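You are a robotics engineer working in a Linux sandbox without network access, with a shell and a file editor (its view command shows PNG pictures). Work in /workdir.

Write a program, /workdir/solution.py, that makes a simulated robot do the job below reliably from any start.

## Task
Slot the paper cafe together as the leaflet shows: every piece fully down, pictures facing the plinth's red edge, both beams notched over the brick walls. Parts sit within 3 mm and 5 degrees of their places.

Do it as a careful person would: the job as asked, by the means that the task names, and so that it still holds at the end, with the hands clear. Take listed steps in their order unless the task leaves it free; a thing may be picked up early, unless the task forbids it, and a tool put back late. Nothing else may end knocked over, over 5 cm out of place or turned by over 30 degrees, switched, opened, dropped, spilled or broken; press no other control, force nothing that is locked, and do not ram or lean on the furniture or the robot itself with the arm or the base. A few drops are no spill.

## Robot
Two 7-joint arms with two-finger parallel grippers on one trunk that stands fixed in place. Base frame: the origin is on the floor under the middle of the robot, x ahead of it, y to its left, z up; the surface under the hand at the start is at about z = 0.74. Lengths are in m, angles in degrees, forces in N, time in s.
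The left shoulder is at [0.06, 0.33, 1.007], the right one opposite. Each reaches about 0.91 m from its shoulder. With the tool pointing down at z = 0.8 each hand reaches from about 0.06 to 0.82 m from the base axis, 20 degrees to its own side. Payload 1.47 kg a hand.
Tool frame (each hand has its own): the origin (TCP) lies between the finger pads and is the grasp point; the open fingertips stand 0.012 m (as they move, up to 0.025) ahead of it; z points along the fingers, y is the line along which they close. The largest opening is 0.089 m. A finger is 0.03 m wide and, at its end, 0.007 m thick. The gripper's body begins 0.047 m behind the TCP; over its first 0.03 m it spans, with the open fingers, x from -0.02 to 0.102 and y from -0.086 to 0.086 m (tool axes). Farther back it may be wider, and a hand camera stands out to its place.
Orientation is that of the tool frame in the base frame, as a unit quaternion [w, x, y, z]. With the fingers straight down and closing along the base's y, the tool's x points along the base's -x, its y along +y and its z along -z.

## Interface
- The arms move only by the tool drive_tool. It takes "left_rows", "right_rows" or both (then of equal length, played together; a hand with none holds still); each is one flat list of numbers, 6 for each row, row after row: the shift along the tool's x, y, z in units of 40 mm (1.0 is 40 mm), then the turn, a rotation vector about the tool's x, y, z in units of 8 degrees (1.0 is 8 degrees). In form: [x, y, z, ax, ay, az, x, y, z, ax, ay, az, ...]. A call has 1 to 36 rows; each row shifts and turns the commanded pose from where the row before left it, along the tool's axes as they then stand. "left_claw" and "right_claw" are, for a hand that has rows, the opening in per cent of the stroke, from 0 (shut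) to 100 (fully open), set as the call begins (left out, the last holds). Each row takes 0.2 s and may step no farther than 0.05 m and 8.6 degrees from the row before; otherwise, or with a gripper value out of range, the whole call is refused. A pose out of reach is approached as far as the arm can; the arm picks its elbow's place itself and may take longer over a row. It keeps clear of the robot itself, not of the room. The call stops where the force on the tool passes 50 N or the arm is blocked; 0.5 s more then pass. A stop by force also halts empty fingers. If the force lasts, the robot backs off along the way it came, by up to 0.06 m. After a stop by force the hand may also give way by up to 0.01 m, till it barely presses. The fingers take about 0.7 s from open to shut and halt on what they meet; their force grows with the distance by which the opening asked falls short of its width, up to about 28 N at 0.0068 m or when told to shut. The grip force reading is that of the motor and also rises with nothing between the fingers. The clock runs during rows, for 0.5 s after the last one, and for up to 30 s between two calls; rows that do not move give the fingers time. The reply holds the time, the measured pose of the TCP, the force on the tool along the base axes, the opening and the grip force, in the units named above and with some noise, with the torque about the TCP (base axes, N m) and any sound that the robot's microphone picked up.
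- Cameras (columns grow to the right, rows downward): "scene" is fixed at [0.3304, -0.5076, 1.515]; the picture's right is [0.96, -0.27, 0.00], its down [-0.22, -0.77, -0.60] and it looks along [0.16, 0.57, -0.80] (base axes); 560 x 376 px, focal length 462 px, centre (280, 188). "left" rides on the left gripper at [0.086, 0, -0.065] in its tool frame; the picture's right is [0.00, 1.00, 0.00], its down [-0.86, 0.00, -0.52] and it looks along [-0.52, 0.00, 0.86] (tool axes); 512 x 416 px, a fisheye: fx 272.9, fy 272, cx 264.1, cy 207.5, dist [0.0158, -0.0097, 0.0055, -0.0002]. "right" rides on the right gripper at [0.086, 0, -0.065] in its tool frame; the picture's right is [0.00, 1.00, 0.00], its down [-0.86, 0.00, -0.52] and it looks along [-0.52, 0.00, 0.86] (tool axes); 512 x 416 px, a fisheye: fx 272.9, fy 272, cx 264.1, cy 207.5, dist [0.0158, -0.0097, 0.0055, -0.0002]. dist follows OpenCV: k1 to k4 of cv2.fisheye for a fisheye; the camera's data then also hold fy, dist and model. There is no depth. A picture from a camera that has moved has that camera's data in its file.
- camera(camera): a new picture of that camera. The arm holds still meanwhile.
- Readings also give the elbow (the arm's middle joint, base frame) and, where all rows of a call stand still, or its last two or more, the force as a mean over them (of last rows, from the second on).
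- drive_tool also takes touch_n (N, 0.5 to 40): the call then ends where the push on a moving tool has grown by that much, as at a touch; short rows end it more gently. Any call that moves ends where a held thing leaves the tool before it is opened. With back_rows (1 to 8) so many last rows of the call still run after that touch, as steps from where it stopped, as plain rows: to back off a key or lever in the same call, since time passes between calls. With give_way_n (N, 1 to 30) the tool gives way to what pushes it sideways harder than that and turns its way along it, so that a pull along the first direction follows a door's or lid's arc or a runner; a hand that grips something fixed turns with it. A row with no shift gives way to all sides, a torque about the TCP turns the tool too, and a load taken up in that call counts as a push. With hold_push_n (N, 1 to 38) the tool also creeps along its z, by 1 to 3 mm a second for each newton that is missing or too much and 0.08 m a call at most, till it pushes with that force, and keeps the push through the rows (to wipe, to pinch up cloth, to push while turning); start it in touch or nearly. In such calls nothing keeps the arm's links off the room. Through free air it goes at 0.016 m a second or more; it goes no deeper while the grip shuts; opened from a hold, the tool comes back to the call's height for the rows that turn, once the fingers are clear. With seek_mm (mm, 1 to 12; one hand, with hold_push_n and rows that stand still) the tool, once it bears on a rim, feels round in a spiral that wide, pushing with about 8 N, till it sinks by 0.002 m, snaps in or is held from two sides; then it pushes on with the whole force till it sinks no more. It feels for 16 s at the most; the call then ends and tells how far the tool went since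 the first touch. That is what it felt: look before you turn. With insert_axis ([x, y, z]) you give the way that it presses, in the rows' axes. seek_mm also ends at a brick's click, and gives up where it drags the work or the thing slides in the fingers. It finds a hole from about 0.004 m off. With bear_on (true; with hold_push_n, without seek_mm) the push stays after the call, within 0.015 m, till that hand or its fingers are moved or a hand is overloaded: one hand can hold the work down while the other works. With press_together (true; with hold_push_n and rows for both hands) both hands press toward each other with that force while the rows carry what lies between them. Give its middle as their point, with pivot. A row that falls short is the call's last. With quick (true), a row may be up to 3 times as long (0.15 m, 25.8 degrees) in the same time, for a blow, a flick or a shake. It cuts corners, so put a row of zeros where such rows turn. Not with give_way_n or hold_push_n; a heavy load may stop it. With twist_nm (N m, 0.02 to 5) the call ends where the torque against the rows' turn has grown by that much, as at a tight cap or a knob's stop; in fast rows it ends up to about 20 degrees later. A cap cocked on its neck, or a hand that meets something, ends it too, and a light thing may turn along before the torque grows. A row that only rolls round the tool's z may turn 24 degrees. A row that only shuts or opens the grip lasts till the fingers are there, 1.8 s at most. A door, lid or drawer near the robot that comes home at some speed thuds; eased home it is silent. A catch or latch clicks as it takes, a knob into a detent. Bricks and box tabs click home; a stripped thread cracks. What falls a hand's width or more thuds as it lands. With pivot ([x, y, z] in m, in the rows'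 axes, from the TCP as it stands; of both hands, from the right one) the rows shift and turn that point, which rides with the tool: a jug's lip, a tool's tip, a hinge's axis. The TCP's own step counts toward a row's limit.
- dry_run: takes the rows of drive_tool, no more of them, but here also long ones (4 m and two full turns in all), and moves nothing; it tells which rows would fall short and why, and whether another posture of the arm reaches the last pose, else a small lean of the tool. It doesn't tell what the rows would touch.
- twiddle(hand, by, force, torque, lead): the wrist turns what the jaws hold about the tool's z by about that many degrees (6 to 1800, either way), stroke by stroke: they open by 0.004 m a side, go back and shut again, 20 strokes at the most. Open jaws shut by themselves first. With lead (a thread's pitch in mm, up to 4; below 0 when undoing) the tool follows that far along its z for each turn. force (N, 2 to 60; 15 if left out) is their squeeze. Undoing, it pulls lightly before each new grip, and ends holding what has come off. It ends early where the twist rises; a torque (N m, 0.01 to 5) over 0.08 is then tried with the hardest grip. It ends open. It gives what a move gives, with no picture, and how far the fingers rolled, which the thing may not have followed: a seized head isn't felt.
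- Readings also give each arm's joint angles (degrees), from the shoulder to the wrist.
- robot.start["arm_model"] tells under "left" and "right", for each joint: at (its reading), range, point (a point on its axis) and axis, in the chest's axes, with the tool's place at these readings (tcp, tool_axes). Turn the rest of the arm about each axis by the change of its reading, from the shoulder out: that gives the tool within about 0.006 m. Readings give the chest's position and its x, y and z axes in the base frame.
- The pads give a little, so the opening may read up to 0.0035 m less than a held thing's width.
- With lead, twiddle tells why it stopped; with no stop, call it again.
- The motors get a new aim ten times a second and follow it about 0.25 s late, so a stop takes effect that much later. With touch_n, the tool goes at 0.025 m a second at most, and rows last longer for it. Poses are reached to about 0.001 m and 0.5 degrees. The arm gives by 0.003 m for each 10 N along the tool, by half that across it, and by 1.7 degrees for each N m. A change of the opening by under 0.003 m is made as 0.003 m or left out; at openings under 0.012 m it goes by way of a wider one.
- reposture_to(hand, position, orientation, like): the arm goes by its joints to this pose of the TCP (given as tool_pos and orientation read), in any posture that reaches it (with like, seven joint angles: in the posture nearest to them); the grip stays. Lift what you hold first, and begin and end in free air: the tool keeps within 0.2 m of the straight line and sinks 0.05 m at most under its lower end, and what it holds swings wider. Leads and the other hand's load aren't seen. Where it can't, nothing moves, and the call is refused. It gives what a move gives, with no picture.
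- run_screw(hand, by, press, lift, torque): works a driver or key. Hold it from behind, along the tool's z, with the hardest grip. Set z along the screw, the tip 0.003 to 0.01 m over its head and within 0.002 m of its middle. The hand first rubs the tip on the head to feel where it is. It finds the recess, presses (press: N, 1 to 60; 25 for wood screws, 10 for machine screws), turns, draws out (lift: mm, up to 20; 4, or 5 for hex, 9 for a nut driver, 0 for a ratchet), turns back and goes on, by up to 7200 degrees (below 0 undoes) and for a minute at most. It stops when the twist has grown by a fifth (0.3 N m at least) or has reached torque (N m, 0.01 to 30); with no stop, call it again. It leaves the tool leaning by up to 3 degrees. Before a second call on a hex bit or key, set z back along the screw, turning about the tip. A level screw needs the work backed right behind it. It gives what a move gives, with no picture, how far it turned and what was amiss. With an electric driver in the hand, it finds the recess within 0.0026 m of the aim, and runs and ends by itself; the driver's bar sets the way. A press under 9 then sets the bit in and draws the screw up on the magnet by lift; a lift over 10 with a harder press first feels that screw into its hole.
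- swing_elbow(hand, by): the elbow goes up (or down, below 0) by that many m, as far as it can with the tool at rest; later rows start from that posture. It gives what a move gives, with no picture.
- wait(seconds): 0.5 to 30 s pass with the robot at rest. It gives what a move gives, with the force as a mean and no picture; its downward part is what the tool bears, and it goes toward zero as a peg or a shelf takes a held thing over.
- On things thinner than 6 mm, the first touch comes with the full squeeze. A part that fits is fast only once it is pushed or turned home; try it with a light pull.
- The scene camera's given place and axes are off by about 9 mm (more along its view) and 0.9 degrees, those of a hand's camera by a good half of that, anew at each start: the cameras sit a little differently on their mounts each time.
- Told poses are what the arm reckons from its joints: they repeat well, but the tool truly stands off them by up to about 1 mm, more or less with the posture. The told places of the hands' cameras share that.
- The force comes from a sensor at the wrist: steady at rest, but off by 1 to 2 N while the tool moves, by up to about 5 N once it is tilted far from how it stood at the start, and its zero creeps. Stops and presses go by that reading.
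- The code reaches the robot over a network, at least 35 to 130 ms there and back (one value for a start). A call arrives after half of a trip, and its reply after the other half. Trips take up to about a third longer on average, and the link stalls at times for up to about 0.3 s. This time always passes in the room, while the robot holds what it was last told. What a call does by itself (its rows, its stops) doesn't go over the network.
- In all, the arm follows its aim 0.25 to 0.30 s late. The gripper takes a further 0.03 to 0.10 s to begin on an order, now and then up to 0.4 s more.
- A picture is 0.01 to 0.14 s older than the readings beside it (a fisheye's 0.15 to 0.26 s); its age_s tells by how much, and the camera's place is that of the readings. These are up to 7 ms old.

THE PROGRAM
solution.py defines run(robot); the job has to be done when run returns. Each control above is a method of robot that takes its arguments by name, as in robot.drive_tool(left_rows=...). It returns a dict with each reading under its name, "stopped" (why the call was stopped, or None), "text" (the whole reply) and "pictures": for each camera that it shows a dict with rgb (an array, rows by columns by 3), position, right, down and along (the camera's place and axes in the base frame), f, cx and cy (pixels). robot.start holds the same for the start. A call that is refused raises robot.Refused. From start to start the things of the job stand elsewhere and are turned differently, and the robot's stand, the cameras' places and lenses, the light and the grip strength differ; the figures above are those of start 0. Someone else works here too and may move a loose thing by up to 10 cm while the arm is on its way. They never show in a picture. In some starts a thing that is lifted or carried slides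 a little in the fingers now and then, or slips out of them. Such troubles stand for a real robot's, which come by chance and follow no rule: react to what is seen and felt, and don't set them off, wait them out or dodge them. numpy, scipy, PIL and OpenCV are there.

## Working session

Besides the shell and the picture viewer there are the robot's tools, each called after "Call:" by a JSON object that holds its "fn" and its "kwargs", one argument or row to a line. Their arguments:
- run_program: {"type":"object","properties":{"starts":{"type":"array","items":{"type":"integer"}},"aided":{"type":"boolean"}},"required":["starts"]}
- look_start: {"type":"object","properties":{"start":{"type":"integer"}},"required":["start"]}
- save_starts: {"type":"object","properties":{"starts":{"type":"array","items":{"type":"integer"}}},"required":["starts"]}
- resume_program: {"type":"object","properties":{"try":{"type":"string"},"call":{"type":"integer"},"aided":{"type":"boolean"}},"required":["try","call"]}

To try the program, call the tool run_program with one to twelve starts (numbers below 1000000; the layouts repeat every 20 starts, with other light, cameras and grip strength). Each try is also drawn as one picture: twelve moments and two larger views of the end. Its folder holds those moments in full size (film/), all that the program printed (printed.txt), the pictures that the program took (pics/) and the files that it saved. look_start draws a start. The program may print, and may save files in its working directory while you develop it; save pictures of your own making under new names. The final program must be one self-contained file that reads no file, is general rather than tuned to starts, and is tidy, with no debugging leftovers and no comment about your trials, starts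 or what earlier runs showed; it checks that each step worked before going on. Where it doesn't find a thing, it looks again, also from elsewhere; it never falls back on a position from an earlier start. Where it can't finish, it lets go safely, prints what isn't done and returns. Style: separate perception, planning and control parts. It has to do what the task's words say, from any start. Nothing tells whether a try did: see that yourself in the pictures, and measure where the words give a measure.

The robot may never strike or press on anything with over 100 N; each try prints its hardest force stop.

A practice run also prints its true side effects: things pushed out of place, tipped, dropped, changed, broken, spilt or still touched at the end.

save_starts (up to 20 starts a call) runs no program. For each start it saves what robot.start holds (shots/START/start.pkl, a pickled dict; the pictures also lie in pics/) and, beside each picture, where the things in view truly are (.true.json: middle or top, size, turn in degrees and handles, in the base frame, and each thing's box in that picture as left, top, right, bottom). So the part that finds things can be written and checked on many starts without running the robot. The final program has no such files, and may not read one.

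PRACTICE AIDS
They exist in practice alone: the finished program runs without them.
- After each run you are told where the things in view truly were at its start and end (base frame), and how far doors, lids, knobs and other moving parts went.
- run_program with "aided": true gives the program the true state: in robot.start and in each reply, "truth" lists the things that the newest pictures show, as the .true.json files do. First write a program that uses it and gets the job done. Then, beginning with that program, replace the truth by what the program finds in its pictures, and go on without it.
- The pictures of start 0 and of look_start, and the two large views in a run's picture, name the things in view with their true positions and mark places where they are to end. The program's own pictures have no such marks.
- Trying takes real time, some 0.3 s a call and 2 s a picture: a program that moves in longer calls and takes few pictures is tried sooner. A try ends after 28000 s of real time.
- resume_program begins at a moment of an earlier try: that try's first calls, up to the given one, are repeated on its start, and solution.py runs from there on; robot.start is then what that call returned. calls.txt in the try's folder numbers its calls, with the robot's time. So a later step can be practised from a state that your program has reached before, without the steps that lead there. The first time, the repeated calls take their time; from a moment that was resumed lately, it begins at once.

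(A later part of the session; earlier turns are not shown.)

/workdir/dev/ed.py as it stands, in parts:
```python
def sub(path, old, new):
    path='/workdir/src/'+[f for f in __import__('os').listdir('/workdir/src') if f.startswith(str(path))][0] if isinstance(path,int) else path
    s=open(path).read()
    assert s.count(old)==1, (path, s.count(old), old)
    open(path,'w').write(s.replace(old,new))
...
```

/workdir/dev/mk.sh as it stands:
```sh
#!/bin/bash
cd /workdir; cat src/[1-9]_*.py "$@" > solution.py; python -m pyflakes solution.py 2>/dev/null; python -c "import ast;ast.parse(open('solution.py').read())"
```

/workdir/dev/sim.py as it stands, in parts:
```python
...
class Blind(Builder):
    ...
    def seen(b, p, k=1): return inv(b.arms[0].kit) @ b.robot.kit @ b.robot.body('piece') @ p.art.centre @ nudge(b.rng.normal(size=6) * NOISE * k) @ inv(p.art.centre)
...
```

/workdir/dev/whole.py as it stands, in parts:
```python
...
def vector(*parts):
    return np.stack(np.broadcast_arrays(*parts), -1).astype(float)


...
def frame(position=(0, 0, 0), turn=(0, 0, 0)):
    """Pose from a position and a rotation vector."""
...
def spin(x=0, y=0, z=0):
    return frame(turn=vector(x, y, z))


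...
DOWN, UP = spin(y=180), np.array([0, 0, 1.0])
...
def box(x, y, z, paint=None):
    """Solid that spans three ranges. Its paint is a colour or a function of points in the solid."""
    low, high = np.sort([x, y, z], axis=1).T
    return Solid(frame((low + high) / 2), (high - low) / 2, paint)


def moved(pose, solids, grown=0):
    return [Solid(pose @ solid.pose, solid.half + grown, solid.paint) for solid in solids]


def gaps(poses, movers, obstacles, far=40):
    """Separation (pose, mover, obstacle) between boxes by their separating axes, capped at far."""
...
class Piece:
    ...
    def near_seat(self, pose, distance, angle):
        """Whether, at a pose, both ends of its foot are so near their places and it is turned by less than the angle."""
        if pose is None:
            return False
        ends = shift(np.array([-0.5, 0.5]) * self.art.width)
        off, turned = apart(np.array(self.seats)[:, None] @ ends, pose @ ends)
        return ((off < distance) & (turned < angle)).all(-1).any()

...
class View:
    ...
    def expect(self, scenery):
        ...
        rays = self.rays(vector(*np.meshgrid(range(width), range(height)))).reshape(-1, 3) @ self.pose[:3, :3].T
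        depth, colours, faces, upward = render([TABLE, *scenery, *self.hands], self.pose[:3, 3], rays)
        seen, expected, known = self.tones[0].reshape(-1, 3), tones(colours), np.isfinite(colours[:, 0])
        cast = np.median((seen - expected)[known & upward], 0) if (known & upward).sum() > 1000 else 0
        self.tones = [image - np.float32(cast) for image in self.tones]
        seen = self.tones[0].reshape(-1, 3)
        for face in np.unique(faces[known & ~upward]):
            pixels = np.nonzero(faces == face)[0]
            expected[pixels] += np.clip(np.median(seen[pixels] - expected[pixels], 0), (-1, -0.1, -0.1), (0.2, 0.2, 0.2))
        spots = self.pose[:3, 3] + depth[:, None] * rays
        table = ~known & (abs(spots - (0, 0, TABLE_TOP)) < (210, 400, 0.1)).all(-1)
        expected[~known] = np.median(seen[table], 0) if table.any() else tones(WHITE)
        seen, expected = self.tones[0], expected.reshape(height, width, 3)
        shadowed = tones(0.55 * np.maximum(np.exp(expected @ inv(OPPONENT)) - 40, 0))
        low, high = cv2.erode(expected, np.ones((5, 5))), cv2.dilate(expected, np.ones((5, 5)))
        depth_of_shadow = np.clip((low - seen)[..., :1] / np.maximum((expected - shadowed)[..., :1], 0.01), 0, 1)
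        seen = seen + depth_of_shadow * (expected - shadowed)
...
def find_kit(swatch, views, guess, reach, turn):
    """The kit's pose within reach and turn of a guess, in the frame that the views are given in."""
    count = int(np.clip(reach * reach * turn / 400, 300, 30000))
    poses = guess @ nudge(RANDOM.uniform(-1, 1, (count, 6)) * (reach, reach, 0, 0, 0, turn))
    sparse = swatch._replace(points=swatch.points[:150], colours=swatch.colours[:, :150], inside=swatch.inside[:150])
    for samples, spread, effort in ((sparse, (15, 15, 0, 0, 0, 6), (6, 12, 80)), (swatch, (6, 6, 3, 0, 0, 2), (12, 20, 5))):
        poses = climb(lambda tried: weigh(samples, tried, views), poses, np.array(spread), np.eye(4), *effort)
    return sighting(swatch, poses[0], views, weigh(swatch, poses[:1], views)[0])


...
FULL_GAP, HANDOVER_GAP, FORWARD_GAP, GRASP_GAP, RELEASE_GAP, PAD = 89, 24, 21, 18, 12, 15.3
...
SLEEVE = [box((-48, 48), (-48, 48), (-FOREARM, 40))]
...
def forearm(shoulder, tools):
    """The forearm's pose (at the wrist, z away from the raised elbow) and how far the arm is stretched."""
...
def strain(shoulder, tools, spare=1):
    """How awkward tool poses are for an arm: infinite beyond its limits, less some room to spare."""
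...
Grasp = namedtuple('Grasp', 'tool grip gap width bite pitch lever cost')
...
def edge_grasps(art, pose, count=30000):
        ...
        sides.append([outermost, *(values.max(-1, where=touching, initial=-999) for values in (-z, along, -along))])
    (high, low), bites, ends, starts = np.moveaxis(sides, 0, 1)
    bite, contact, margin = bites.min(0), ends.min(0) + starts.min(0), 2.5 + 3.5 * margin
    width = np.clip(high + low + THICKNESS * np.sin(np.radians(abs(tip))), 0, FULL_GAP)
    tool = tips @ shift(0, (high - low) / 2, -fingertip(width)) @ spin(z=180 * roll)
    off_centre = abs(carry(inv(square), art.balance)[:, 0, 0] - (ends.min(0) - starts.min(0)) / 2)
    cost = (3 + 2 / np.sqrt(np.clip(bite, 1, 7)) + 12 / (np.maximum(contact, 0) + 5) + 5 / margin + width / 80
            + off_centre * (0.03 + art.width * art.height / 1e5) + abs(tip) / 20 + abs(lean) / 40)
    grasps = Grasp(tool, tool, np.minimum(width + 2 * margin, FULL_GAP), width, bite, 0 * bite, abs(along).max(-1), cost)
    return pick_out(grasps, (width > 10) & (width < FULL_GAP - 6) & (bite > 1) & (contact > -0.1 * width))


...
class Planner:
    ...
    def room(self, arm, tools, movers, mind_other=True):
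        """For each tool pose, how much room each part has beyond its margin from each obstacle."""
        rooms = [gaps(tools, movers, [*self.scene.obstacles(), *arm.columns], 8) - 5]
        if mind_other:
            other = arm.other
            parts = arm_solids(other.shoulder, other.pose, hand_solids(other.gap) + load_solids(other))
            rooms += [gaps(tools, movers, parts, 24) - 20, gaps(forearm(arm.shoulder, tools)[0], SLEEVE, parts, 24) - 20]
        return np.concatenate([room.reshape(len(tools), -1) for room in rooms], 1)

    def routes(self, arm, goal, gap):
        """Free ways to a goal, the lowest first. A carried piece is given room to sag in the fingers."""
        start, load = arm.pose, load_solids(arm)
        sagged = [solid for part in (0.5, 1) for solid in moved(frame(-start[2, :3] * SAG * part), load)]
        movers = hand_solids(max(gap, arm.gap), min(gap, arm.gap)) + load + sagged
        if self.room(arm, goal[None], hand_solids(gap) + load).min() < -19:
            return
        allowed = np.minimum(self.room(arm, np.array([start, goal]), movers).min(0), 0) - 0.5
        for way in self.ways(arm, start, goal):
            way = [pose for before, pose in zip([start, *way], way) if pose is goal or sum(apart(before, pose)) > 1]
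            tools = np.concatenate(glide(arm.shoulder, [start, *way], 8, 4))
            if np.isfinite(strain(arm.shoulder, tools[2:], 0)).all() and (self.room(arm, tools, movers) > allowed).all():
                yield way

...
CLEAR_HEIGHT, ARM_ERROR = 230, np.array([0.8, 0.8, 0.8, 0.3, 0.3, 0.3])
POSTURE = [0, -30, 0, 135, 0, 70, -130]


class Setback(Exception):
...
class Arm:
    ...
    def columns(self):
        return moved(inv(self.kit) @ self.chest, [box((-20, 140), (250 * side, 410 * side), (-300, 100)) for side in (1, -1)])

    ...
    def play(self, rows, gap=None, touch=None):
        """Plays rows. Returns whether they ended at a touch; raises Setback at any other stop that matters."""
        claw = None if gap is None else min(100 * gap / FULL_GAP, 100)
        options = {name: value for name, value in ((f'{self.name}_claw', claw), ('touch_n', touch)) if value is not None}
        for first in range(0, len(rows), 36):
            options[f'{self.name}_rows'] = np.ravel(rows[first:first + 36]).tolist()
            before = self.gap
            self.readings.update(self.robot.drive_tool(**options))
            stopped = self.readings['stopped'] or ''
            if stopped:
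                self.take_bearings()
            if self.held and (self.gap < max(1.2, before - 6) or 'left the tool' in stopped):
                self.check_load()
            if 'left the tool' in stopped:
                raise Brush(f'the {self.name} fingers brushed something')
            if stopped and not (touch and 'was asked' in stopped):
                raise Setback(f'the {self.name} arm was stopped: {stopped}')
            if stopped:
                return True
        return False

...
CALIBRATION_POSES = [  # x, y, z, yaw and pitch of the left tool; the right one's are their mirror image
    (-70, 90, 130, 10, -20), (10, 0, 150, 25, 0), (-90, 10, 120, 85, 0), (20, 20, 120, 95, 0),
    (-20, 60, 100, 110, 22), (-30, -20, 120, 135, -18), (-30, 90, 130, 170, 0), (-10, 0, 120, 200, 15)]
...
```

```bash
cd /workdir; cat -n src/6_*.py | sed -n 1,280p
```

```text
     1	
     2	
     3	# ---------------------------------------------------------------------------------------------
     4	# The job
     5	# ---------------------------------------------------------------------------------------------
     6	
     7	ATTEMPTS, FRONT = 30, unit(np.array([-1, 0, 0.85]))
     8	PLINTH_PLAY, CAMERA_PLAY = np.array([2, 2, 1, 0.2, 0.2, 0.3]), np.array([8, 8, 8, 1.5, 1.5, 1.5])
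     9	CALIBRATION_POSES = [  # x, y, z, yaw and pitch of the left tool; the right one's are their mirror image
    10	    (-70, 90, 130, 10, -20), (10, 0, 150, 25, 0), (-90, 10, 120, 85, 0), (20, 20, 120, 95, 0),
    11	    (-20, 60, 100, 110, 22), (-30, -20, 120, 135, -18), (-30, 90, 130, 170, 0), (-10, 0, 120, 200, 15)]
    12	
    13	
    14	def face_sides(art, pose):
    15	    """Directions to look at a piece from: before its print, somewhat from above and from the robot's side."""
    16	    normals = [pose[:3, 2], -pose[:3, 2]] if art.both_sides else [pose[:3, 2]]
    17	    return unit(np.array(normals) + (-0.25, 0, 0.7))
    18	
    19	
    20	class Builder:
    21	    def __init__(self, robot):
    22	        self.robot, self.scene = robot, Scene()
    23	        self.planner, self.kit_swatch = Planner(self.scene), kit_swatch(self.scene.kit)
    24	        readings = dict(robot.start)
    25	        self.arms = left, right = Arm(robot, 'left', readings), Arm(robot, 'right', readings)
    26	        left.other, right.other = right, left
    27	
    28	    # Getting about
    29	
    30	    def travel(self, arm, goal, gap=None):
    31	        """Takes a free way to a goal. Fingers open widely only once they are there."""
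    32	        on_the_way = arm.gap if gap is None or gap > arm.gap + 8 else gap
    33	        for way in itertools.islice(self.planner.routes(arm, goal, on_the_way), 5):
    34	            if arm.can_follow(way):
    35	                try:
    36	                    arm.drive(way, 30 if arm.held else 45, gap if on_the_way == gap else None)
    37	                except Shortfall:
    38	                    return False
    39	                if gap not in (None, on_the_way):
    40	                    arm.set_gap(gap)
    41	                return True
    42	        return False
    43	
    44	    def go(self, arm, goal, gap=None):
    45	        if not self.travel(arm, goal, gap):
    46	            self.park(arm)
    47	            if not self.travel(arm, goal, gap):
    48	                raise Setback(f'the {arm.name} arm finds no free way')
    49	
    50	    def park(self, arm, make_room=True):
    51	        """Takes an arm home, and unwinds it if its joints have drifted."""
    52	        if apart(arm.pose, arm.home)[0] > 20 and not self.travel(arm, arm.home):
    53	            if make_room:
    54	                self.park(arm.other, False)
    55	            if not self.travel(arm, arm.home):
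    56	                arm.rise()
    57	                arm.unfold()
    58	        if arm.wound_up():
    59	            arm.unfold()
    60	
    61	    # Looking
    62	
    63	    def look(self, arm, sought=None):
    64	        """A picture, set against the scene without the sought piece. It also keeps track of the plinth."""
    65	        view = arm.view()
    66	        kit = fit_plinth(view, np.eye(4), PLINTH_PLAY, 3)
    67	        if kit is not None:
    68	            view.pose = inv(kit) @ view.pose
    69	            arm.follow_kit(kit)
    70	        view.hands = [solid for each in self.arms for solid in moved(each.pose, hand_solids(each.gap), 1.5)]
    71	        view.expect(self.scene.drawn(sought))
    72	        return view
    73	
    74	    def aim_camera(self, arm, sought, points, faces, distance, gap=FULL_GAP, near=None, earlier=()):
    75	        """Moves the camera to where it sees the points well."""
    76	        cameras, gap = [view.pose[:3, 3] for view in earlier], None if arm.held else gap
    77	        for _ in range(2):
    78	            for goal in self.planner.viewpoints(arm, points, faces, distance, gap or arm.gap, near, cameras, sought):
    79	                if sum(apart(goal, arm.pose)) < 0.1 and arm.gap > (gap or 0) - 3 or self.travel(arm, goal, gap):
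    80	                    return
    81	            self.park(arm, False)
    82	        raise Setback(f'the {arm.name} camera finds no place to look from')
    83	
    84	    def observe(self, arm, sought, *where, **options):
    85	        self.aim_camera(arm, sought, *where, **options)
    86	        view = self.look(arm, sought)
    87	        loose = [(each.load, each.held) for each in self.arms if each.held]
    88	        loose += [(sought.last_pose if sought.pose is None else sought.pose, sought)] if sought else []
    89	        if view.misfit([solid for pose, piece in loose for solid in moved(pose, piece.art.solids, 8)]) > 0.15:
    90	            self.relocate(arm)
    91	        return view
    92	
    93	    def relocate(self, arm):
    94	        """Looks at the whole board from high over the red edge, in case it has been moved."""
    95	        views, points = [], vector(*combinations((-110, -60, 0), (-180, -60, 0, 60, 180)), 1)
    96	        while len(views) < 3:
    97	            self.aim_camera(arm, None, points, [FRONT], (300, 380), earlier=views)
    98	            views.append(arm.view())
    99	            rough = find_kit(self.kit_swatch, views, np.eye(4), 130, 25)
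   100	            kit = fit_plinth(views[-1], level(rough.pose), 2 * PLINTH_PLAY, 5)
   101	            if kit is not None and rough.sure(0):
   102	                arm.follow_kit(level(kit))
   103	                if apart(kit, np.eye(4))[0] < 3:
   104	                    return
   105	                raise Setback('the board has been moved')
   106	
   107	    def observe_piece(self, arm, piece, pose, nearest=150, **options):
   108	        nearest = max(nearest, 1.2 * piece.art.width)
   109	        faces = options.pop('faces', face_sides(piece.art, pose))
   110	        points = carry(pose, piece.art.rough.points[::2])
   111	        if piece is arm.other.held:
   112	            points = points[distance_to(moved(arm.other.pose, hand_solids(0), 2), points) > 0]
   113	        else:
   114	            points = points[np.argsort(points[:, 2])[len(points) // 3:]]
   115	        return self.observe(arm, piece, points, faces, (nearest, nearest + 100), **options)
   116	
   117	    def locate_kit(self):
   118	        """Finds the kit roughly, in the first pictures or else from other lookouts."""
   119	        def pictures():
   120	            yield from self.robot.start['pictures'].values()
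   121	            yield self.robot.camera(camera='scene')['pictures']['scene']
   122	            for arm, ahead in itertools.product(self.arms, (0, 150)):
   123	                arm.drive([shift(ahead, -arm.side * 200, 30) @ arm.home @ spin(y=-15, z=arm.side * 25)])
   124	                yield self.robot.camera(camera=arm.name)['pictures'][arm.name]
   125	                arm.drive([arm.home])
   126	
   127	        table = frame((500, 0, 740 - TABLE_TOP))
   128	        for picture in pictures():
   129	            found = find_kit(self.kit_swatch, [View(picture)], table, 260, 180)
   130	            if found.sure(0):
   131	                for arm in self.arms:
   132	                    arm.kit = found.pose
   133	                return
   134	        raise Setback('the plinth is nowhere to be seen')
   135	
   136	    def calibrate(self, arm):
   137	        """Learns from views of the plinth how the camera sits on the hand, and where the kit is."""
   138	        sightings, told = [], arm.mount
   139	        for number, (x, y, z, yaw, pitch) in enumerate(2 * CALIBRATION_POSES):
   140	            if number >= len(CALIBRATION_POSES) and len(sightings) >= 7:
   141	                break
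   142	            goal = frame((x, arm.side * y, z + 30 * (number // len(CALIBRATION_POSES))), (0, 0, arm.side * yaw)) @ spin(y=pitch) @ DOWN
   143	            if not self.travel(arm, within_reach(arm.shoulder, goal), RELEASE_GAP):
   144	                continue
   145	            view = arm.view()
   146	            rough = find_kit(self.kit_swatch, [view], np.eye(4), *((8, 1) if sightings else (130, 25)))
   147	            kit = fit_plinth(view, rough.pose, CAMERA_PLAY, 5)
   148	            if kit is not None and rough.sure(0):
   149	                view.pose = inv(kit) @ view.pose
   150	                sightings.append((arm.measured(), inv(view.pose)))
   151	                arm.mount, arm.kit = calibrate(told, arm.kit @ level(kit), sightings)
   152	        if len(sightings) < 5:
   153	            raise Setback(f'the {arm.name} camera does not see the plinth well enough')
   154	
   155	    def survey(self):
   156	        """Finds the pieces in the rails, and any others wherever they are."""
   157	        for arm in self.arms:
   158	            self.park(arm.other)
   159	            self.calibrate(arm)
   160	            arm.other.kit = arm.other.kit if arm.side < 0 else arm.kit
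   161	        views = []
   162	        while len(views) < 8 and self.scene.missing():
   163	            for arm in self.arms[::-1]:
   164	                self.park(arm.other)
   165	                for ahead in (True, False):
   166	                    rails = [(x, y, half) for x, y, half in RAILS if y * arm.side >= 0 and (x > 0) == ahead]
   167	                    points = np.array([(x, y + along, 10) for x, y, half in rails for along in np.linspace(-half, half, 9)])
   168	                    views.append(self.observe(arm, None, points, [FRONT], (220, 300), earlier=views[:-3]))
   169	            self.identify(views)
   170	        for piece in self.scene.missing():
   171	            self.attempt(self.search, piece)
   172	        self.scene.unsurveyed = []
   173	
   174	    def identify(self, views):
   175	        """Tells which piece stands where in the rails, the largest first."""
   176	        for piece in sorted(self.scene.missing(), key=lambda piece: -len(piece.art.points)):
   177	            found = find_in_rails(piece.art, views, moved(np.eye(4), self.scene.piece_solids(), 2))
   178	            if found.sure():
   179	                piece.pose = found.pose
   180	        left, right = self.brick_walls()
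   181	        if left.pose is not None and right.pose is not None and left.pose[1, 3] < right.pose[1, 3]:
   182	            left.pose, right.pose = right.pose, left.pose
   183	
   184	    def brick_walls(self):
   185	        return [piece for piece in self.scene.pieces if 'brick' in piece.name]
   186	
   187	    def under_beam(self, piece):
   188	        """Whether a piece is a wall that cannot be lifted without pulling a beam off."""
   189	        beams = [each for each in self.scene.pieces if not each.art.tab and each.near_seat(each.pose, 20, 20)]
   190	        return bool(beams) and piece in self.brick_walls() and piece.near_seat(piece.pose, 15, 15)
   191	
   192	    def search(self, piece):
   193	        """Looks for a piece that may lie anyhow: where it was last known, then all over the board."""
   194	        known, last = self.scene.unsurveyed, piece.middle(piece.last_pose) * (1, 1, 0)
   195	        patches = sorted(vector(*combinations((-70, 100), (-250, 0, 250)), 0), key=lambda patch: norm(patch - last))
   196	        keep_out = box((-110, 110), (-110, 110), (0, min(max(piece.art.width, piece.art.height), 125)))
   197	        try:
   198	            for around in (last, *patches):
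   199	                self.scene.unsurveyed = known + moved(frame(around), [keep_out])
   200	                self.search_patch(piece, around, -0.05 if around is last else 0.05)
   201	                if piece.pose is not None:
   202	                    return
   203	        finally:
   204	            self.scene.unsurveyed = known
   205	        piece.attempts += ATTEMPTS // 3
   206	        raise Setback('it is nowhere to be seen')
   207	
   208	    def search_patch(self, piece, around, least_gain):
   209	        """Looks at a patch from all sides, then closely at what may be the piece or another one that is missing."""
   210	        arm, views = min(self.free_arms(), key=lambda arm: norm(arm.shoulder - around)), []
   211	        self.park(arm.other)
   212	        for size, nearest, sides in ((30, 180, [FRONT]), *3 * [(70, 230, unit(COMPASS + 0.85 * UP))]):
   213	            area = around + vector(*combinations((-size, 0, size), (-size, 0, size)), 10)
   214	            views.append(self.observe(arm, piece, area, sides, (nearest, nearest + 80), earlier=views))
   215	        self.recheck(views, around)
   216	        while piece.pose is None:
   217	            hint = self.find(piece, views, around, 130, piece.last_pose)
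   218	            if hint.gain < least_gain:
   219	                return
   220	            faces, wide = unit(np.array([hint.pose[:3, 2], -hint.pose[:3, 2]]) + 0.5 * UP), len(views)
   221	            for _ in range(2):
   222	                views.append(self.observe_piece(arm, piece, hint.pose, faces=faces, earlier=views[wide:]))
   223	            rivals = [each for each in self.scene.missing() if each.art is not piece.art and each is not arm.other.held]
   224	            sightings = {each: self.find(each, views, piece.middle(hint.pose), 60, hint.pose)
   225	                         for each in (piece, *rivals)}
   226	            best = max(sightings, key=lambda each: sightings[each].gain)
   227	            if not sightings[best].sure(0.6):
   228	                return
   229	            best.pose = sightings[best].pose
   230	
   231	    def find(self, piece, views, around, radius, hint):
   232	        """Sights a piece at rest in any pose, in those parts of some views where its background is known."""
   233	        for view in views:
   234	            view.expect(self.scene.drawn())
   235	            view.depth *= view.familiar
   236	        slots = [each.slot for each in self.scene.pieces if each.art.tab]
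   237	        supports = moved(np.eye(4), self.scene.solids(), -0.3)
   238	        return find_anywhere(piece.art, views, supports, slots, around, radius, [hint, piece.seat])
   239	
   240	    def recheck(self, views, around):
   241	        """Gives up the poses of those pieces near a place that the views show to be gone."""
   242	        for piece in self.scene.others(None):
   243	            if norm(piece.middle(piece.pose)[:2] - around[:2]) < 150:
   244	                for view in views:
   245	                    view.expect(self.scene.drawn(piece))
   246	                if vacant(piece.art, piece.pose, views):
   247	                    if not find_near(piece.art, views, piece.pose, (3, 0, 1, 2 * LEAN, 0, 0)).sure():
   248	                        piece.lose(piece.pose)
   249	
   250	    def measure_grip(self, arm, near=None):
   251	        """Has the other camera see how the piece lies in the hand: it may have slid down."""
   252	        piece, pose, own = arm.held, arm.load, self.look(arm)
   253	        faces = face_sides(piece.art, pose) if near is None else np.array([pose[:3, 2], -pose[:3, 2]])
   254	        views = [own] if arm.pinching else []
   255	        for widened in (1, 1, 1, 3, 3):
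   256	            views.append(self.observe_piece(arm.other, piece, shift(z=-5) @ arm.load, 170, faces=faces, near=near,
   257	                                            earlier=views[arm.pinching:][-2:]))
   258	            if self.fit_grip(arm, views, widened):
   259	                return
   260	        self.set_down(arm)
   261	        raise Setback('it cannot be made out in the hand')
   262	
   263	    @staticmethod
   264	    def fit_grip(arm, views, widened):
   265	        """A piece that is held by its faces can slide down; one that is pinched by its edges can swing."""
   266	        pads = arm.grip @ shift(z=fingertip(arm.width) - 5)
   267	        pads[2, 3] = 0
   268	        if arm.pinching:
   269	            guesses, doubt = arm.load @ pads @ spin(y=np.arange(0, 360, 20)) @ inv(pads), (6, 6, 3, 8, 8, 8)
   270	            height = carry(guesses, arm.held.art.balance)[:, 0, 2]
   271	            guesses = guesses[height <= height[0]]
   272	        else:
   273	            guesses = frame(np.arange(0, 30, 4)[:, None] * across(-UP, arm.load[:3, 2])) @ arm.load
   274	            doubt = (4, 4, 0, 0, 0, 6)
   275	        found = find_near(arm.held.art, views, guesses, widened * np.array(doubt), frame(pads[:3, 3]), 4)
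   276	        if sure := found.sure(0.05, max(0.6 - 0.07 * len(views), 0.39)):
   277	            arm.grip = inv(found.pose) @ arm.pose
   278	        return sure
   279	
   280	    @staticmethod
```

```bash
cd /workdir; cat -n src/6_*.py | sed -n 281,540p
```

```text
   281	    def check(piece, views):
   282	        """Sights a piece at its seat: fully down, unless the pictures fit clearly better otherwise."""
   283	        seat = piece.nearest_seat()
   284	        down = find_near(piece.art, views, seat, (1 if piece.art.tab else 6, 0, 0, LEAN, 0, 0))
   285	        free = find_near(piece.art, views, [down.pose, seat @ shift(y=4)], (2, 3, 0, LEAN, 0, 4), slack=2)
   286	        return down if down.gain > free.gain - 0.04 * free.cover else free
   287	
   288	    def examine(self, piece, observer):
   289	        """Sees how a piece stands in its seat. Anything amiss is seen from two sides before it is believed."""
   290	        seat, views = piece.nearest_seat(), []
   291	        while len(views) < 3:
   292	            views.append(self.observe_piece(observer, piece, seat, 170, earlier=views))
   293	            found = self.check(piece, views)
   294	            if found.sure(0.06, 0.66 - 0.08 * len(views)):
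   295	                piece.pose = found.pose
   296	                if len(views) > 1 or piece.seated():
   297	                    return
   298	        piece.lose(seat)
   299	        raise Setback('it is not in its seat')
   300	
   301	    # Handling
   302	
   303	    def free_arms(self):
   304	        return [arm for arm in self.arms if not arm.held]
   305	
   306	    def choose_grasp(self, piece, arms):
   307	        """A piece that can't be grasped where it lies, or keeps being missed there, is pushed along first."""
   308	        choice = self.planner.grasp(arms, piece) if len(piece.failed_grasps) < 3 else None
   309	        if choice:
   310	            return choice
   311	        pose, piece.failed_grasps = piece.pose, []
   312	        plan = None if piece.in_slot() else self.planner.push(arms, piece)
   313	        try:
   314	            if plan:
   315	                arm, tool, step = plan
   316	                self.park(arm.other)
   317	                self.go(arm, shift(z=HOVER) @ tool, 0)
   318	                arm.push(tool, step)
   319	                pose = frame(step) @ pose
   320	        finally:
   321	            piece.lose(pose)
   322	        raise Setback('it had to be pushed along' if plan else 'no hand can get at it')
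   323	
   324	    def look_before_taking(self, arm, piece, grasp):
   325	        """Makes sure that a piece still stands in its rail, and sees exactly where."""
   326	        place, views = piece.upright(), []
   327	        while len(views) < 2:
   328	            views.append(self.observe_piece(arm, piece, place, 130, gap=grasp.gap, earlier=views,
   329	                                            near=approach(place @ grasp.tool, grasp)[0]))
   330	            found = find_near(piece.art, views, place, (12, 0, 3, LEAN, 0, 0))
   331	            if found.sure():
   332	                piece.pose = found.pose
   333	                return
   334	        piece.lose(place)
   335	        raise Setback('it is no longer where it stood')
   336	
   337	    def take(self, piece):
   338	        """Closes a hand on a piece, and returns that arm and its grasp."""
   339	        arm, grasp = self.choose_grasp(piece, self.free_arms())
   340	        self.park(arm.other)
   341	        if piece.in_rail():
   342	            self.look_before_taking(arm, piece, grasp)
   343	            arm, grasp = self.choose_grasp(piece, [arm])
   344	        pose, tool, upright = piece.pose, piece.pose @ grasp.tool, piece.upright() @ grasp.tool
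   345	        before = approach(tool, grasp)[0]
   346	        piece.failed_grasps.append(tool)
   347	        if not self.travel(arm, before, grasp.gap):
   348	            self.go(arm, before @ shift(z=-STANDOFF / 2), grasp.gap)
   349	            arm.drive([before], 10)
   350	        piece.lose(pose)
   351	        if arm.close_in(tool, grasp):
   352	            if apart(tool, upright)[1] > 0.5 and not grasp.pitch:
   353	                arm.drive([upright @ inv(tool) @ arm.pose], 5)
   354	            if arm.close_on(piece, grasp.grip, grasp.width):
   355	                return arm, grasp
   356	        arm.set_gap(grasp.gap)
   357	        arm.step_by(-(grasp.bite + 15) * tool[:3, 2], 10)
   358	        raise Setback('the fingers missed it')
   359	
   360	    def fetch(self, piece):
   361	        """Picks a piece up. A pinched one is lifted so high that it can swing freely."""
   362	        arm, grasp = self.take(piece)
   363	        low, high = shift(z=np.array([TAB_DEPTH + 2, LIFT + arm.pinching * grasp.lever])) @ inv(arm.kit) @ arm.aim
   364	        arm.drive([low, within_reach(arm.shoulder, high)], (5, 10))
   365	        piece.failed_grasps.clear()
   366	        if arm.pinching:
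   367	            self.fit_grip(arm, [self.look(arm)], 1)
   368	
   369	    def reseat(self, piece):
   370	        """Brings a piece home that rides high or askew in its seat."""
   371	        seat, (arm, _) = piece.nearest_seat(), self.take(piece)
   372	        arm.lower(seat, [shift(y=max((inv(seat) @ arm.load)[1, 3], 1)), shift(y=-4)], 1.3, 7)
   373	        self.let_go(arm, seat)
   374	
   375	    def let_go(self, arm, seat):
   376	        """Releases a seated piece, and has the other camera see how it stands."""
   377	        piece = arm.held
   378	        piece.pose, piece.failed_grasps = seat, []
   379	        arm.release(RELEASE_GAP)
   380	        arm.step_by((0, 0, TAB_DEPTH + HOVER), 15)
   381	        self.examine(piece, arm if arm.other.held else arm.other)
   382	
   383	    def place(self, arm, seat):
   384	        """Carries the held piece over its seat, sees how it hangs, and puts it in."""
   385	        piece, hover = arm.held, shift(z=arm.held.depth + HOVER) @ seat
   386	        tops = None if piece.art.tab else self.wall_tops(arm.other, seat)
   387	        if apart(hover, arm.load)[0] > 30:
   388	            self.park(arm.other)
   389	        self.go(arm, hover @ arm.grip)
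   390	        self.measure_grip(arm)
   391	        if not (arm.insert(seat) if piece.art.tab else arm.straddle(seat, tops)):
   392	            piece.failed_grasps.append(seat @ arm.grip)
   393	            arm.step_by((0, 0, (hover - arm.load)[2, 3]), 10)
   394	            raise Setback('it does not go in')
   395	        self.let_go(arm, seat)
   396	
   397	    def wall_tops(self, observer, seat):
   398	        """Sees how far the brick walls' tops stand off along a beam's seat, beginning at the beam's right end."""
   399	        tops = []
   400	        for wall in sorted(self.brick_walls(), key=lambda wall: -(inv(seat) @ wall.seat)[0, 3]):
   401	            self.examine(wall, observer)
   402	            top = shift(y=wall.art.height - NOTCH_DEPTH)
   403	            tops.append((wall.pose @ top - wall.nearest_seat() @ top)[:3, 3] @ seat[:3, 0])
   404	        return tops
   405	
   406	    def hand_over(self, giver):
   407	        """Passes a piece to the other hand, which takes it in a way that can seat it."""
   408	        taker, piece = giver.other, giver.held
   409	        self.park(taker)
   410	        for gives, takes in itertools.islice(self.planner.meetings(giver, taker), 15):
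   411	            if taker.can_follow([takes @ shift(z=-STANDOFF), takes]) and self.travel(giver, gives):
   412	                break
   413	        else:
   414	            self.set_down(giver)
   415	            raise Setback('the hands cannot meet')
   416	        self.measure_grip(giver, near=takes @ shift(z=-STANDOFF))
   417	        pose, grasps = giver.load, self.planner.takeover(giver)
   418	        cost = grasps.cost + strain(taker.shoulder, pose @ grasps.tool) + apart(takes, pose @ grasps.tool)[1] / 40
   419	        for i in cheapest(cost, 6):
   420	            grasp = pick_out(grasps, i)
   421	            if self.travel(taker, pose @ grasp.tool @ shift(z=-STANDOFF), HANDOVER_GAP):
   422	                break
   423	        else:
   424	            raise Setback('the other hand cannot get at it')
   425	        before = taker.pose
   426	        taker.drive([approach(pose @ grasp.tool, grasp)[0]], 15)
   427	        if not (taker.close_in(pose @ grasp.tool, grasp) and taker.close_on(piece, grasp.grip, THICKNESS)):
   428	            taker.drive([before], 10, HANDOVER_GAP)
   429	            raise Setback('the other hand missed it')
   430	        piece.failed_grasps.clear()
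   431	        giver.release(min(giver.gap + 12, FULL_GAP))
   432	        giver.step_by(-STANDOFF * giver.pose[:3, 2], 15)
   433	
   434	    def set_down(self, arm):
   435	        """Lowers the held piece onto a free part of the board until it touches, and lets go."""
   436	        self.park(arm.other)
   437	        for _ in range(2):
   438	            places = itertools.islice(self.planner.resting_places(arm), 20)
   439	            if any(self.travel(arm, shift(z=HOVER) @ tool) for tool in places):
   440	                break
   441	            self.park(arm)
   442	        arm.step_by((0, 0, TABLE_TOP - arm.pose[2, 3]), 3, touch=4, pressing=True)
   443	        arm.held.lose(arm.load)
   444	        arm.release(min(arm.gap + 12, FULL_GAP))
   445	        arm.drive([arm.pose @ shift(z=-LIFT), shift(z=HOVER) @ arm.pose @ shift(z=-LIFT)], 15)
   446	
   447	    # The order of work
   448	
   449	    def advance(self, piece):
   450	        """Takes the next step that brings a piece towards its seat."""
   451	        holder = next((arm for arm in self.arms if arm.held is piece), None)
   452	        if holder and holder.gap < holder.width - 6:
   453	            self.set_down(holder)
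   454	        elif holder:
   455	            (cost,), (seat,) = self.planner.seating(holder, piece, holder.grip[None], -1.5)
   456	            if np.isfinite(cost) and len(piece.failed_grasps) < 3:
   457	                self.place(holder, seat)
   458	            else:
   459	                self.hand_over(holder)
   460	        elif piece.pose is None:
   461	            self.search(piece)
   462	        elif piece.in_slot() or self.under_beam(piece):
   463	            self.reseat(piece)
   464	        else:
   465	            self.fetch(piece)
   466	
   467	    def attempt(self, step, piece):
   468	        piece.attempts += 1
   469	        try:
   470	            step(piece)
   471	        except (Setback, self.robot.Refused) as reason:
   472	            print(f'{piece.name}: {reason}')
   473	
   474	    def needs_work(self, piece):
   475	        borne = piece.art.tab or all(wall.seated() for wall in self.brick_walls())
   476	        return borne and not piece.seated() and piece.attempts < ATTEMPTS
   477	
   478	    def inspect(self, pieces):
   479	        """Looks pieces over once more, in case later steps have disturbed them."""
   480	        views, points = [], vector(*combinations((-50, 10, 60), (-70, 0, 70), (20, 90)))
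   481	        for arm in self.arms:
   482	            self.park(arm.other)
   483	            views.append(self.observe(arm, None, points, [unit(np.array([-1, 0.35 * arm.side, 0.6]))], (230, 300)))
   484	        for piece in list(filter(Piece.seated, pieces)):
   485	            for view in views:
   486	                view.expect(self.scene.drawn(piece))
   487	            found = self.check(piece, views)
   488	            if found.cover > 0.15 and (found.likeness < 0.35 or not piece.near_seat(found.pose, 2.2, 4.5)):
   489	                self.attempt(partial(self.examine, observer=arm), piece)
   490	
   491	    def assemble(self, pieces):
   492	        while piece := next(filter(self.needs_work, pieces), None):
   493	            self.attempt(self.advance, piece)
   494	            for arm in self.arms:
   495	                if arm.held and arm.held.attempts >= ATTEMPTS:
   496	                    self.set_down(arm)
   497	
   498	    def prepare(self):
   499	        for arm in sorted(self.arms, key=lambda arm: arm.read('joint angles')[6]):
   500	            arm.unfold()
   501	        self.locate_kit()
   502	        self.survey()
   503	
   504	    def build(self):
   505	        """The inside is finished and checked first, as the brick walls and the beams shut it in."""
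   506	        self.prepare()
   507	        first_wall = self.scene.pieces.index(self.brick_walls()[0])
   508	        for first, last in ((0, first_wall), (first_wall, None)):
   509	            self.assemble(self.scene.pieces[:last])
   510	            self.inspect(self.scene.pieces[first:last])
   511	            self.assemble(self.scene.pieces[:last])
   512	
   513	    def finish(self):
   514	        """Empties the hands, takes them clear and tells what is left undone."""
   515	        for arm in self.arms:
   516	            try:
   517	                if arm.held:
   518	                    self.set_down(arm)
   519	                self.park(arm)
   520	            except (Setback, self.robot.Refused) as reason:
   521	                print(f'The {arm.name} hand may not be clear: {reason}')
   522	        undone = [piece.name for piece in self.scene.pieces if not piece.near_seat(piece.pose, 3, 5)]
   523	        print('Not in place: ' + ', '.join(undone) if undone else 'The cafe is built.')
   524	
   525	
   526	def run(robot):
   527	    builder = Builder(robot)
   528	    try:
   529	        builder.build()
   530	    except (Setback, robot.Refused) as reason:
   531	        print(f'Cannot go on: {reason}')
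   532	    builder.finish()
```

```bash
cd /workdir/dev; cat ed.py; cat > p_.py <<'EOF'
from ed import *
sub(2, '''        """Whether, at a pose, both ends of its foot are so near their places and it is turned by less than the angle."""''',
       '''        """Whether, at a pose, both ends of its foot lie within a distance and an angle of their places."""''')
sub(3, '''            expected[pixels] += np.clip(np.median(seen[pixels] - expected[pixels], 0), (-1, -0.1, -0.1), (0.2, 0.2, 0.2))''',
       '''            expected[pixels] += np.clip(np.median(seen[pixels] - expected[pixels], 0), (-1, -0.1, -0.1), 0.2)''')
sub(3, '''    for samples, spread, effort in ((sparse, (15, 15, 0, 0, 0, 6), (6, 12, 80)), (swatch, (6, 6, 3, 0, 0, 2), (12, 20, 5))):''',
       '''    for samples, spread, effort in ((sparse, (15, 15, 0, 0, 0, 6), (6, 12, 80)),
                                    (swatch, (6, 6, 3, 0, 0, 2), (12, 20, 5))):''')
sub(4, '''    grasps = Grasp(tool, tool, np.minimum(width + 2 * margin, FULL_GAP), width, bite, 0 * bite, abs(along).max(-1), cost)''',
       '''    gap = np.minimum(width + 2 * margin, FULL_GAP)
    grasps = Grasp(tool, tool, gap, width, bite, 0 * bite, abs(along).max(-1), cost)''')
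sub(4, '''            rooms += [gaps(tools, movers, parts, 24) - 20, gaps(forearm(arm.shoulder, tools)[0], SLEEVE, parts, 24) - 20]''',
       '''            rooms += [gaps(poses, solids, parts, 24) - 20
                      for poses, solids in ((tools, movers), (forearm(arm.shoulder, tools)[0], SLEEVE))]''')
sub(4, '''            if np.isfinite(strain(arm.shoulder, tools[2:], 0)).all() and (self.room(arm, tools, movers) > allowed).all():
''', '''            reachable = np.isfinite(strain(arm.shoulder, tools[2:], 0)).all()
            if reachable and (self.room(arm, tools, movers) > allowed).all():
''')
sub(5, '''        return moved(inv(self.kit) @ self.chest, [box((-20, 140), (250 * side, 410 * side), (-300, 100)) for side in (1, -1)])''',
       '''        return moved(inv(self.kit) @ self.chest, COLUMNS)''')
sub(5, '''POSTURE = [0, -30, 0, 135, 0, 70, -130]
''', '''POSTURE = [0, -30, 0, 135, 0, 70, -130]
COLUMNS = [box((-20, 140), (250 * side, 410 * side), (-300, 100)) for side in (1, -1)]  # under the shoulders
''')
sub(5, '''        options = {name: value for name, value in ((f'{self.name}_claw', claw), ('touch_n', touch)) if value is not None}
''', '''        options = {key: value for key, value in ((f'{self.name}_claw', claw), ('touch_n', touch)) if value is not None}
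''')
sub(6, '''        for number, (x, y, z, yaw, pitch) in enumerate(2 * CALIBRATION_POSES):
            if number >= len(CALIBRATION_POSES) and len(sightings) >= 7:
                break
            goal = frame((x, arm.side * y, z + 30 * (number // len(CALIBRATION_POSES))), (0, 0, arm.side * yaw)) @ spin(y=pitch) @ DOWN
''', '''        for higher, (x, y, z, yaw, pitch) in itertools.product((0, 30), CALIBRATION_POSES):
            if higher and len(sightings) >= 7:
                break
            goal = frame((x, arm.side * y, z + higher), (0, 0, arm.side * yaw)) @ spin(y=pitch) @ DOWN
''')
sub(6, '''                    points = np.array([(x, y + along, 10) for x, y, half in rails for along in np.linspace(-half, half, 9)])
''', '''                    points = np.concatenate([vector(x, y + np.linspace(-half, half, 9), 10) for x, y, half in rails])
''')
EOF
python p_.py; ./mk.sh; cd ..; awk 'length>120 {print FILENAME": "FNR": "length}' src/*.py; cat dev/tail.py dev/x_cfg.py dev/x_drop.py
```

```text
def sub(path, old, new):
    path='/workdir/src/'+[f for f in __import__('os').listdir('/workdir/src') if f.startswith(str(path))][0] if isinstance(path,int) else path
    s=open(path).read()
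    assert s.count(old)==1, (path, s.count(old), old)
    open(path,'w').write(s.replace(old,new))
def between(path, start, end, new):
    path='/workdir/src/'+[f for f in __import__('os').listdir('/workdir/src') if f.startswith(str(path))][0] if isinstance(path,int) else path
    s=open(path).read()
    assert s.count(start)==1, (path, s.count(start), start)
    a=s.index(start); b=s.index(end,a+1) if end else len(s)
    open(path,'w').write(s[:a]+new+s[b:])


# ======================= development tail (never in the final file) =======================
import time, pickle, traceback, functools
np.set_printoptions(precision=1, suppress=True, linewidth=220)
DEV = dict(depth=0, t=0.0, calls=0, views=[], builder=None, truth=None, events=[])
import builtins
LOG = open('log.txt', 'w')
def say(*a):
    builtins.print(f"{DEV['t']:6.1f} #{DEV['calls']:<4d}" + '  ' * DEV['depth'], *a, file=LOG, flush=True)
def print(*a):
    builtins.print(*a, file=LOG, flush=True); builtins.print(f"#{DEV['calls']}", *[str(x)[-600:] for x in a])
def brief(a):
    if isinstance(a, (Arm, Piece)): return a.name
    if isinstance(a, Sighting): return f'S({six_of(a.pose)} gain {a.gain:.2f} like {a.likeness:.2f} cover {a.cover:.2f})'
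    if isinstance(a, Grasp) and np.ndim(a.gap) == 0: return f'G({six_of(a.tool)} gap {a.gap} w {a.width} bite {a.bite} pitch {a.pitch})'
    if isinstance(a, tuple): return '(' + ', '.join(map(brief, a)) + ')'
    if isinstance(a, (bool, np.bool_, str)): return str(a)
    if isinstance(a, (int, float, np.floating)): return f'{a:.1f}'
    return ''
def traced(cls, *names):
    for name in names:
        def wrap(f, name=name):
            @functools.wraps(f)
            def g(self, *a, **k):
                say('>', name, getattr(self, 'name', ''), *[s for s in map(brief, a) if s])
                DEV['depth'] += 1; c = time.process_time()
                try:
                    r = f(self, *a, **k)
                finally:
                    DEV['depth'] -= 1
                if brief(r): say('<', name, brief(r), f'cpu {time.process_time() - c:.1f}')
                return r
            return g
        setattr(cls, name, wrap(getattr(cls, name)))
class Spy:
    def __init__(self, robot):
        self.r, self.start, self.Refused = robot, robot.start, robot.Refused
    def __getattr__(self, name):
        def call(**k):
            DEV['calls'] += 1
            if DEV['calls'] > DEV.get('limit', 2200): raise RuntimeError('too many calls')
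            try:
                reply = getattr(self.r, name)(**k)
            except self.Refused as e:
                say('!! refused', name, e); raise
            DEV['t'] = reply.get('t', DEV['t'])
            if name == 'camera' and 'truth' in reply: DEV['truth'] = reply['truth']
            if name == 'dry_run' and 'fall short' in reply['text']: say('dry:', reply['text'][:200])
            if name == 'drive_tool':
                side = 'left' if 'left_rows' in k else 'right'
                arm = DEV['builder'].arms[side == 'right']
                if reply['stopped'] or 'touch_n' in k or 'sound' in reply or side + '_claw' in k and arm.held is None and k[side + '_claw'] == 0:
                    arm.readings.update(reply)
                    foot = six_of(inv(arm.held.seat) @ arm.load) if arm.held else ''
                    say('.', side, 'stop:', (reply['stopped'] or '-')[:70], 'F', np.array(reply[side + '_force']), f'gap {arm.gap:.1f}', foot, reply.get('sound', ''))
            return reply
        return call
def truth_of(piece):
    things = DEV['truth']
    if not things: return ''
    things = things['things'] if isinstance(things, dict) else things
    key = piece.name.replace('left ', '').replace('right ', '')
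    plinth = [t for t in things if 'plinth' in t['name']]
    if plinth: DEV['plinth'] = np.array(plinth[0]['centre']) * 1000 + (0, 0, 8)
    if 'plinth' not in DEV: return ''
    return ' | '.join(f"{np.array(t['centre']) * 1000 - DEV['plinth']} yaw {t['yaw']} tilt {t['tilt']}" for t in things if key in t['name'])
def told(piece, pose):
    c = (pose @ piece.art.centre)[:3, 3]
    say('=', piece.name, 'centre', c, 'yaw', f'{np.degrees(np.arctan2(pose[1, 0], pose[0, 0])):.1f}', 'tilt', f'{np.degrees(np.arccos(np.clip(pose[2, 1], -1, 1))):.1f}', ' TRUE', truth_of(piece))
def after(cls, name, hook):
    f = getattr(cls, name)
    def g(self, *a, **k):
        r = f(self, *a, **k); hook(self, r, *a, **k); return r
    setattr(cls, name, g)
def keep_view(self, view, arm, sought=None):
    DEV['views'].append(dict(call=DEV['calls'], arm=arm.name, rgb=np.uint8(view.rgb), focal=view.focal, centre=view.centre, dist=view.distortion, pose=view.pose,
        sought=sought and sought.name, pieces={p.name: p.pose for p in self.scene.pieces}, truth=DEV['truth'], plinth=DEV.get('plinth'),
        arms=[dict(pose=a.pose, gap=a.gap, grip=a.grip, held=a.held and a.held.name, kit=a.kit, mount=a.mount) for a in self.arms]))
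after(Builder, 'look', keep_view)
_fit = fit_plinth
def fit_plinth(*a):
    DEV['fit'] = _fit(*a); return DEV['fit']
after(Builder, 'look', lambda s, r, arm, *a: say('view', arm.name, 'plinth', None if DEV['fit'] is None else np.round(six_of(DEV['fit']), 1).tolist(), f'misfit {r.misfit([]):.2f}'))
_attempt = Builder.attempt
def _a(self, step, piece):
    DEV.setdefault('states', []).append(dict(call=DEV['calls'], pieces=[(p.pose, p.last_pose, p.attempts) for p in self.scene.pieces],
        arms=[dict(kit=a.kit, mount=a.mount, grip=a.grip, width=a.width, held=a.held and a.held.name, aim=a.aim, doubt=a.doubt) for a in self.arms],
        readings={k: v for k, v in self.arms[0].readings.items() if k.startswith(('left', 'right', 'chest'))}))
    return _attempt(self, step, piece)
Builder.attempt = _a
after(Builder, 'calibrate', lambda s, r, arm: say('kit', six_of(arm.kit), 'mount', six_of(arm.mount)))
after(Builder, 'survey', lambda s, r: [told(p, p.pose) for p in s.scene.pieces if p.pose is not None])
after(Builder, 'measure_grip', lambda s, r, arm, **k: (told(arm.held, arm.load), say('grip', six_of(arm.grip))))
_check = Builder.check
def _c(p, v):
    r = _check(p, v); say('check', brief(r)); told(p, r.pose); return r
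Builder.check = staticmethod(_c)
after(Builder, 'look_before_taking', lambda s, r, arm, p, g: told(p, p.pose))
after(Builder, 'search', lambda s, r, p: told(p, p.pose))
for name in ('near', 'in_rails', 'anywhere'):
    def _w(*a, f=globals()['find_' + name], name=name, **k):
        r = f(*a, **k); say(name, brief(r)); return r
    globals()['find_' + name] = _w
traced(Builder, 'locate_kit', 'calibrate', 'survey', 'search', 'measure_grip', 'choose_grasp', 'fetch', 'reseat', 'let_go', 'place', 'wall_tops', 'hand_over', 'set_down', 'relocate', 'inspect', 'finish')
after(Builder, 'wall_tops', lambda s, r, *a: say('tops', np.array(r)))
_drive = Arm.drive
def _d(self, waypoints, *a, **k):
    try: return _drive(self, waypoints, *a, **k)
    except Shortfall:
        say('SHORT', self.name, six_of(inv(waypoints[-1]) @ self.pose), 'goal', six_of(waypoints[-1]), self.read('joint angles').round(), self.readings['text'][:300].replace(chr(10), ' ')); raise
Arm.drive = _d
_push = Arm.push
def _g(self, first, step):
    say('push', six_of(first), step); _push(self, first, step); say('pushed', six_of(self.pose))
Arm.push = _g
traced(Arm, 'feel_down', 'scoop_up', 'straddle', 'insert', 'unfold', 'rise')
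after(Builder, 'park', lambda s, r, arm, *a: say('parked', arm.name, arm.read('joint angles').round()))
def run(robot):
    spy = Spy(robot)
    if 'start' in DEV: spy.start = DEV['start']
    builder = DEV['builder'] = Builder(spy)
    try:
        try:
            builder.build()
        except (Setback, robot.Refused) as reason:
            print(f'Cannot go on: {reason}')
        builder.finish()
    except Exception:
        print(traceback.format_exc())
    pickle.dump(DEV['views'], open('views.pkl', 'wb')); pickle.dump(DEV.get('states'), open('states.pkl', 'wb'))
    print('cpu', time.process_time(), 'calls', DEV['calls'], 'attempts', [p.attempts for p in builder.scene.pieces])
DROP_SEED, DROP_THESE = None, ['']
DROP_ODDS = 0.4

DROPS, DROP_RANDOM = set(), np.random.default_rng(DROP_SEED)
_place = Builder.place
def _dropping(self, arm, seat):
    piece = arm.held
    skip = piece.name in DROPS or not any(k in piece.name for k in DROP_THESE) or DROP_RANDOM.random() > DROP_ODDS
    DROPS.add(piece.name)
    if skip:
        return _place(self, arm, seat)
    self.park(arm.other)
    goal = shift(z=piece.depth + HOVER) @ seat @ arm.grip
    way = next(self.planner.routes(arm, goal, arm.gap))
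    tools = np.concatenate(glide(arm.shoulder, [arm.pose, *way], 25, 8))
    n = int(np.clip(DROP_RANDOM.uniform(-0.1, 1.1), 0, 0.999) * len(tools))
    arm.drive(list(tools[:n + 1]), 45) if n < 6 else arm.drive(list(tools[n % 3:n + 1:3]), 30)
    say('DROP', piece.name, six_of(arm.load))
    piece.lose(arm.load); arm.release(9); arm.set_gap(0)
    if arm.gap > 1.8: arm.held = piece; raise Setback('sagged on purpose')
    raise Setback('dropped on purpose')
Builder.place = _dropping
```

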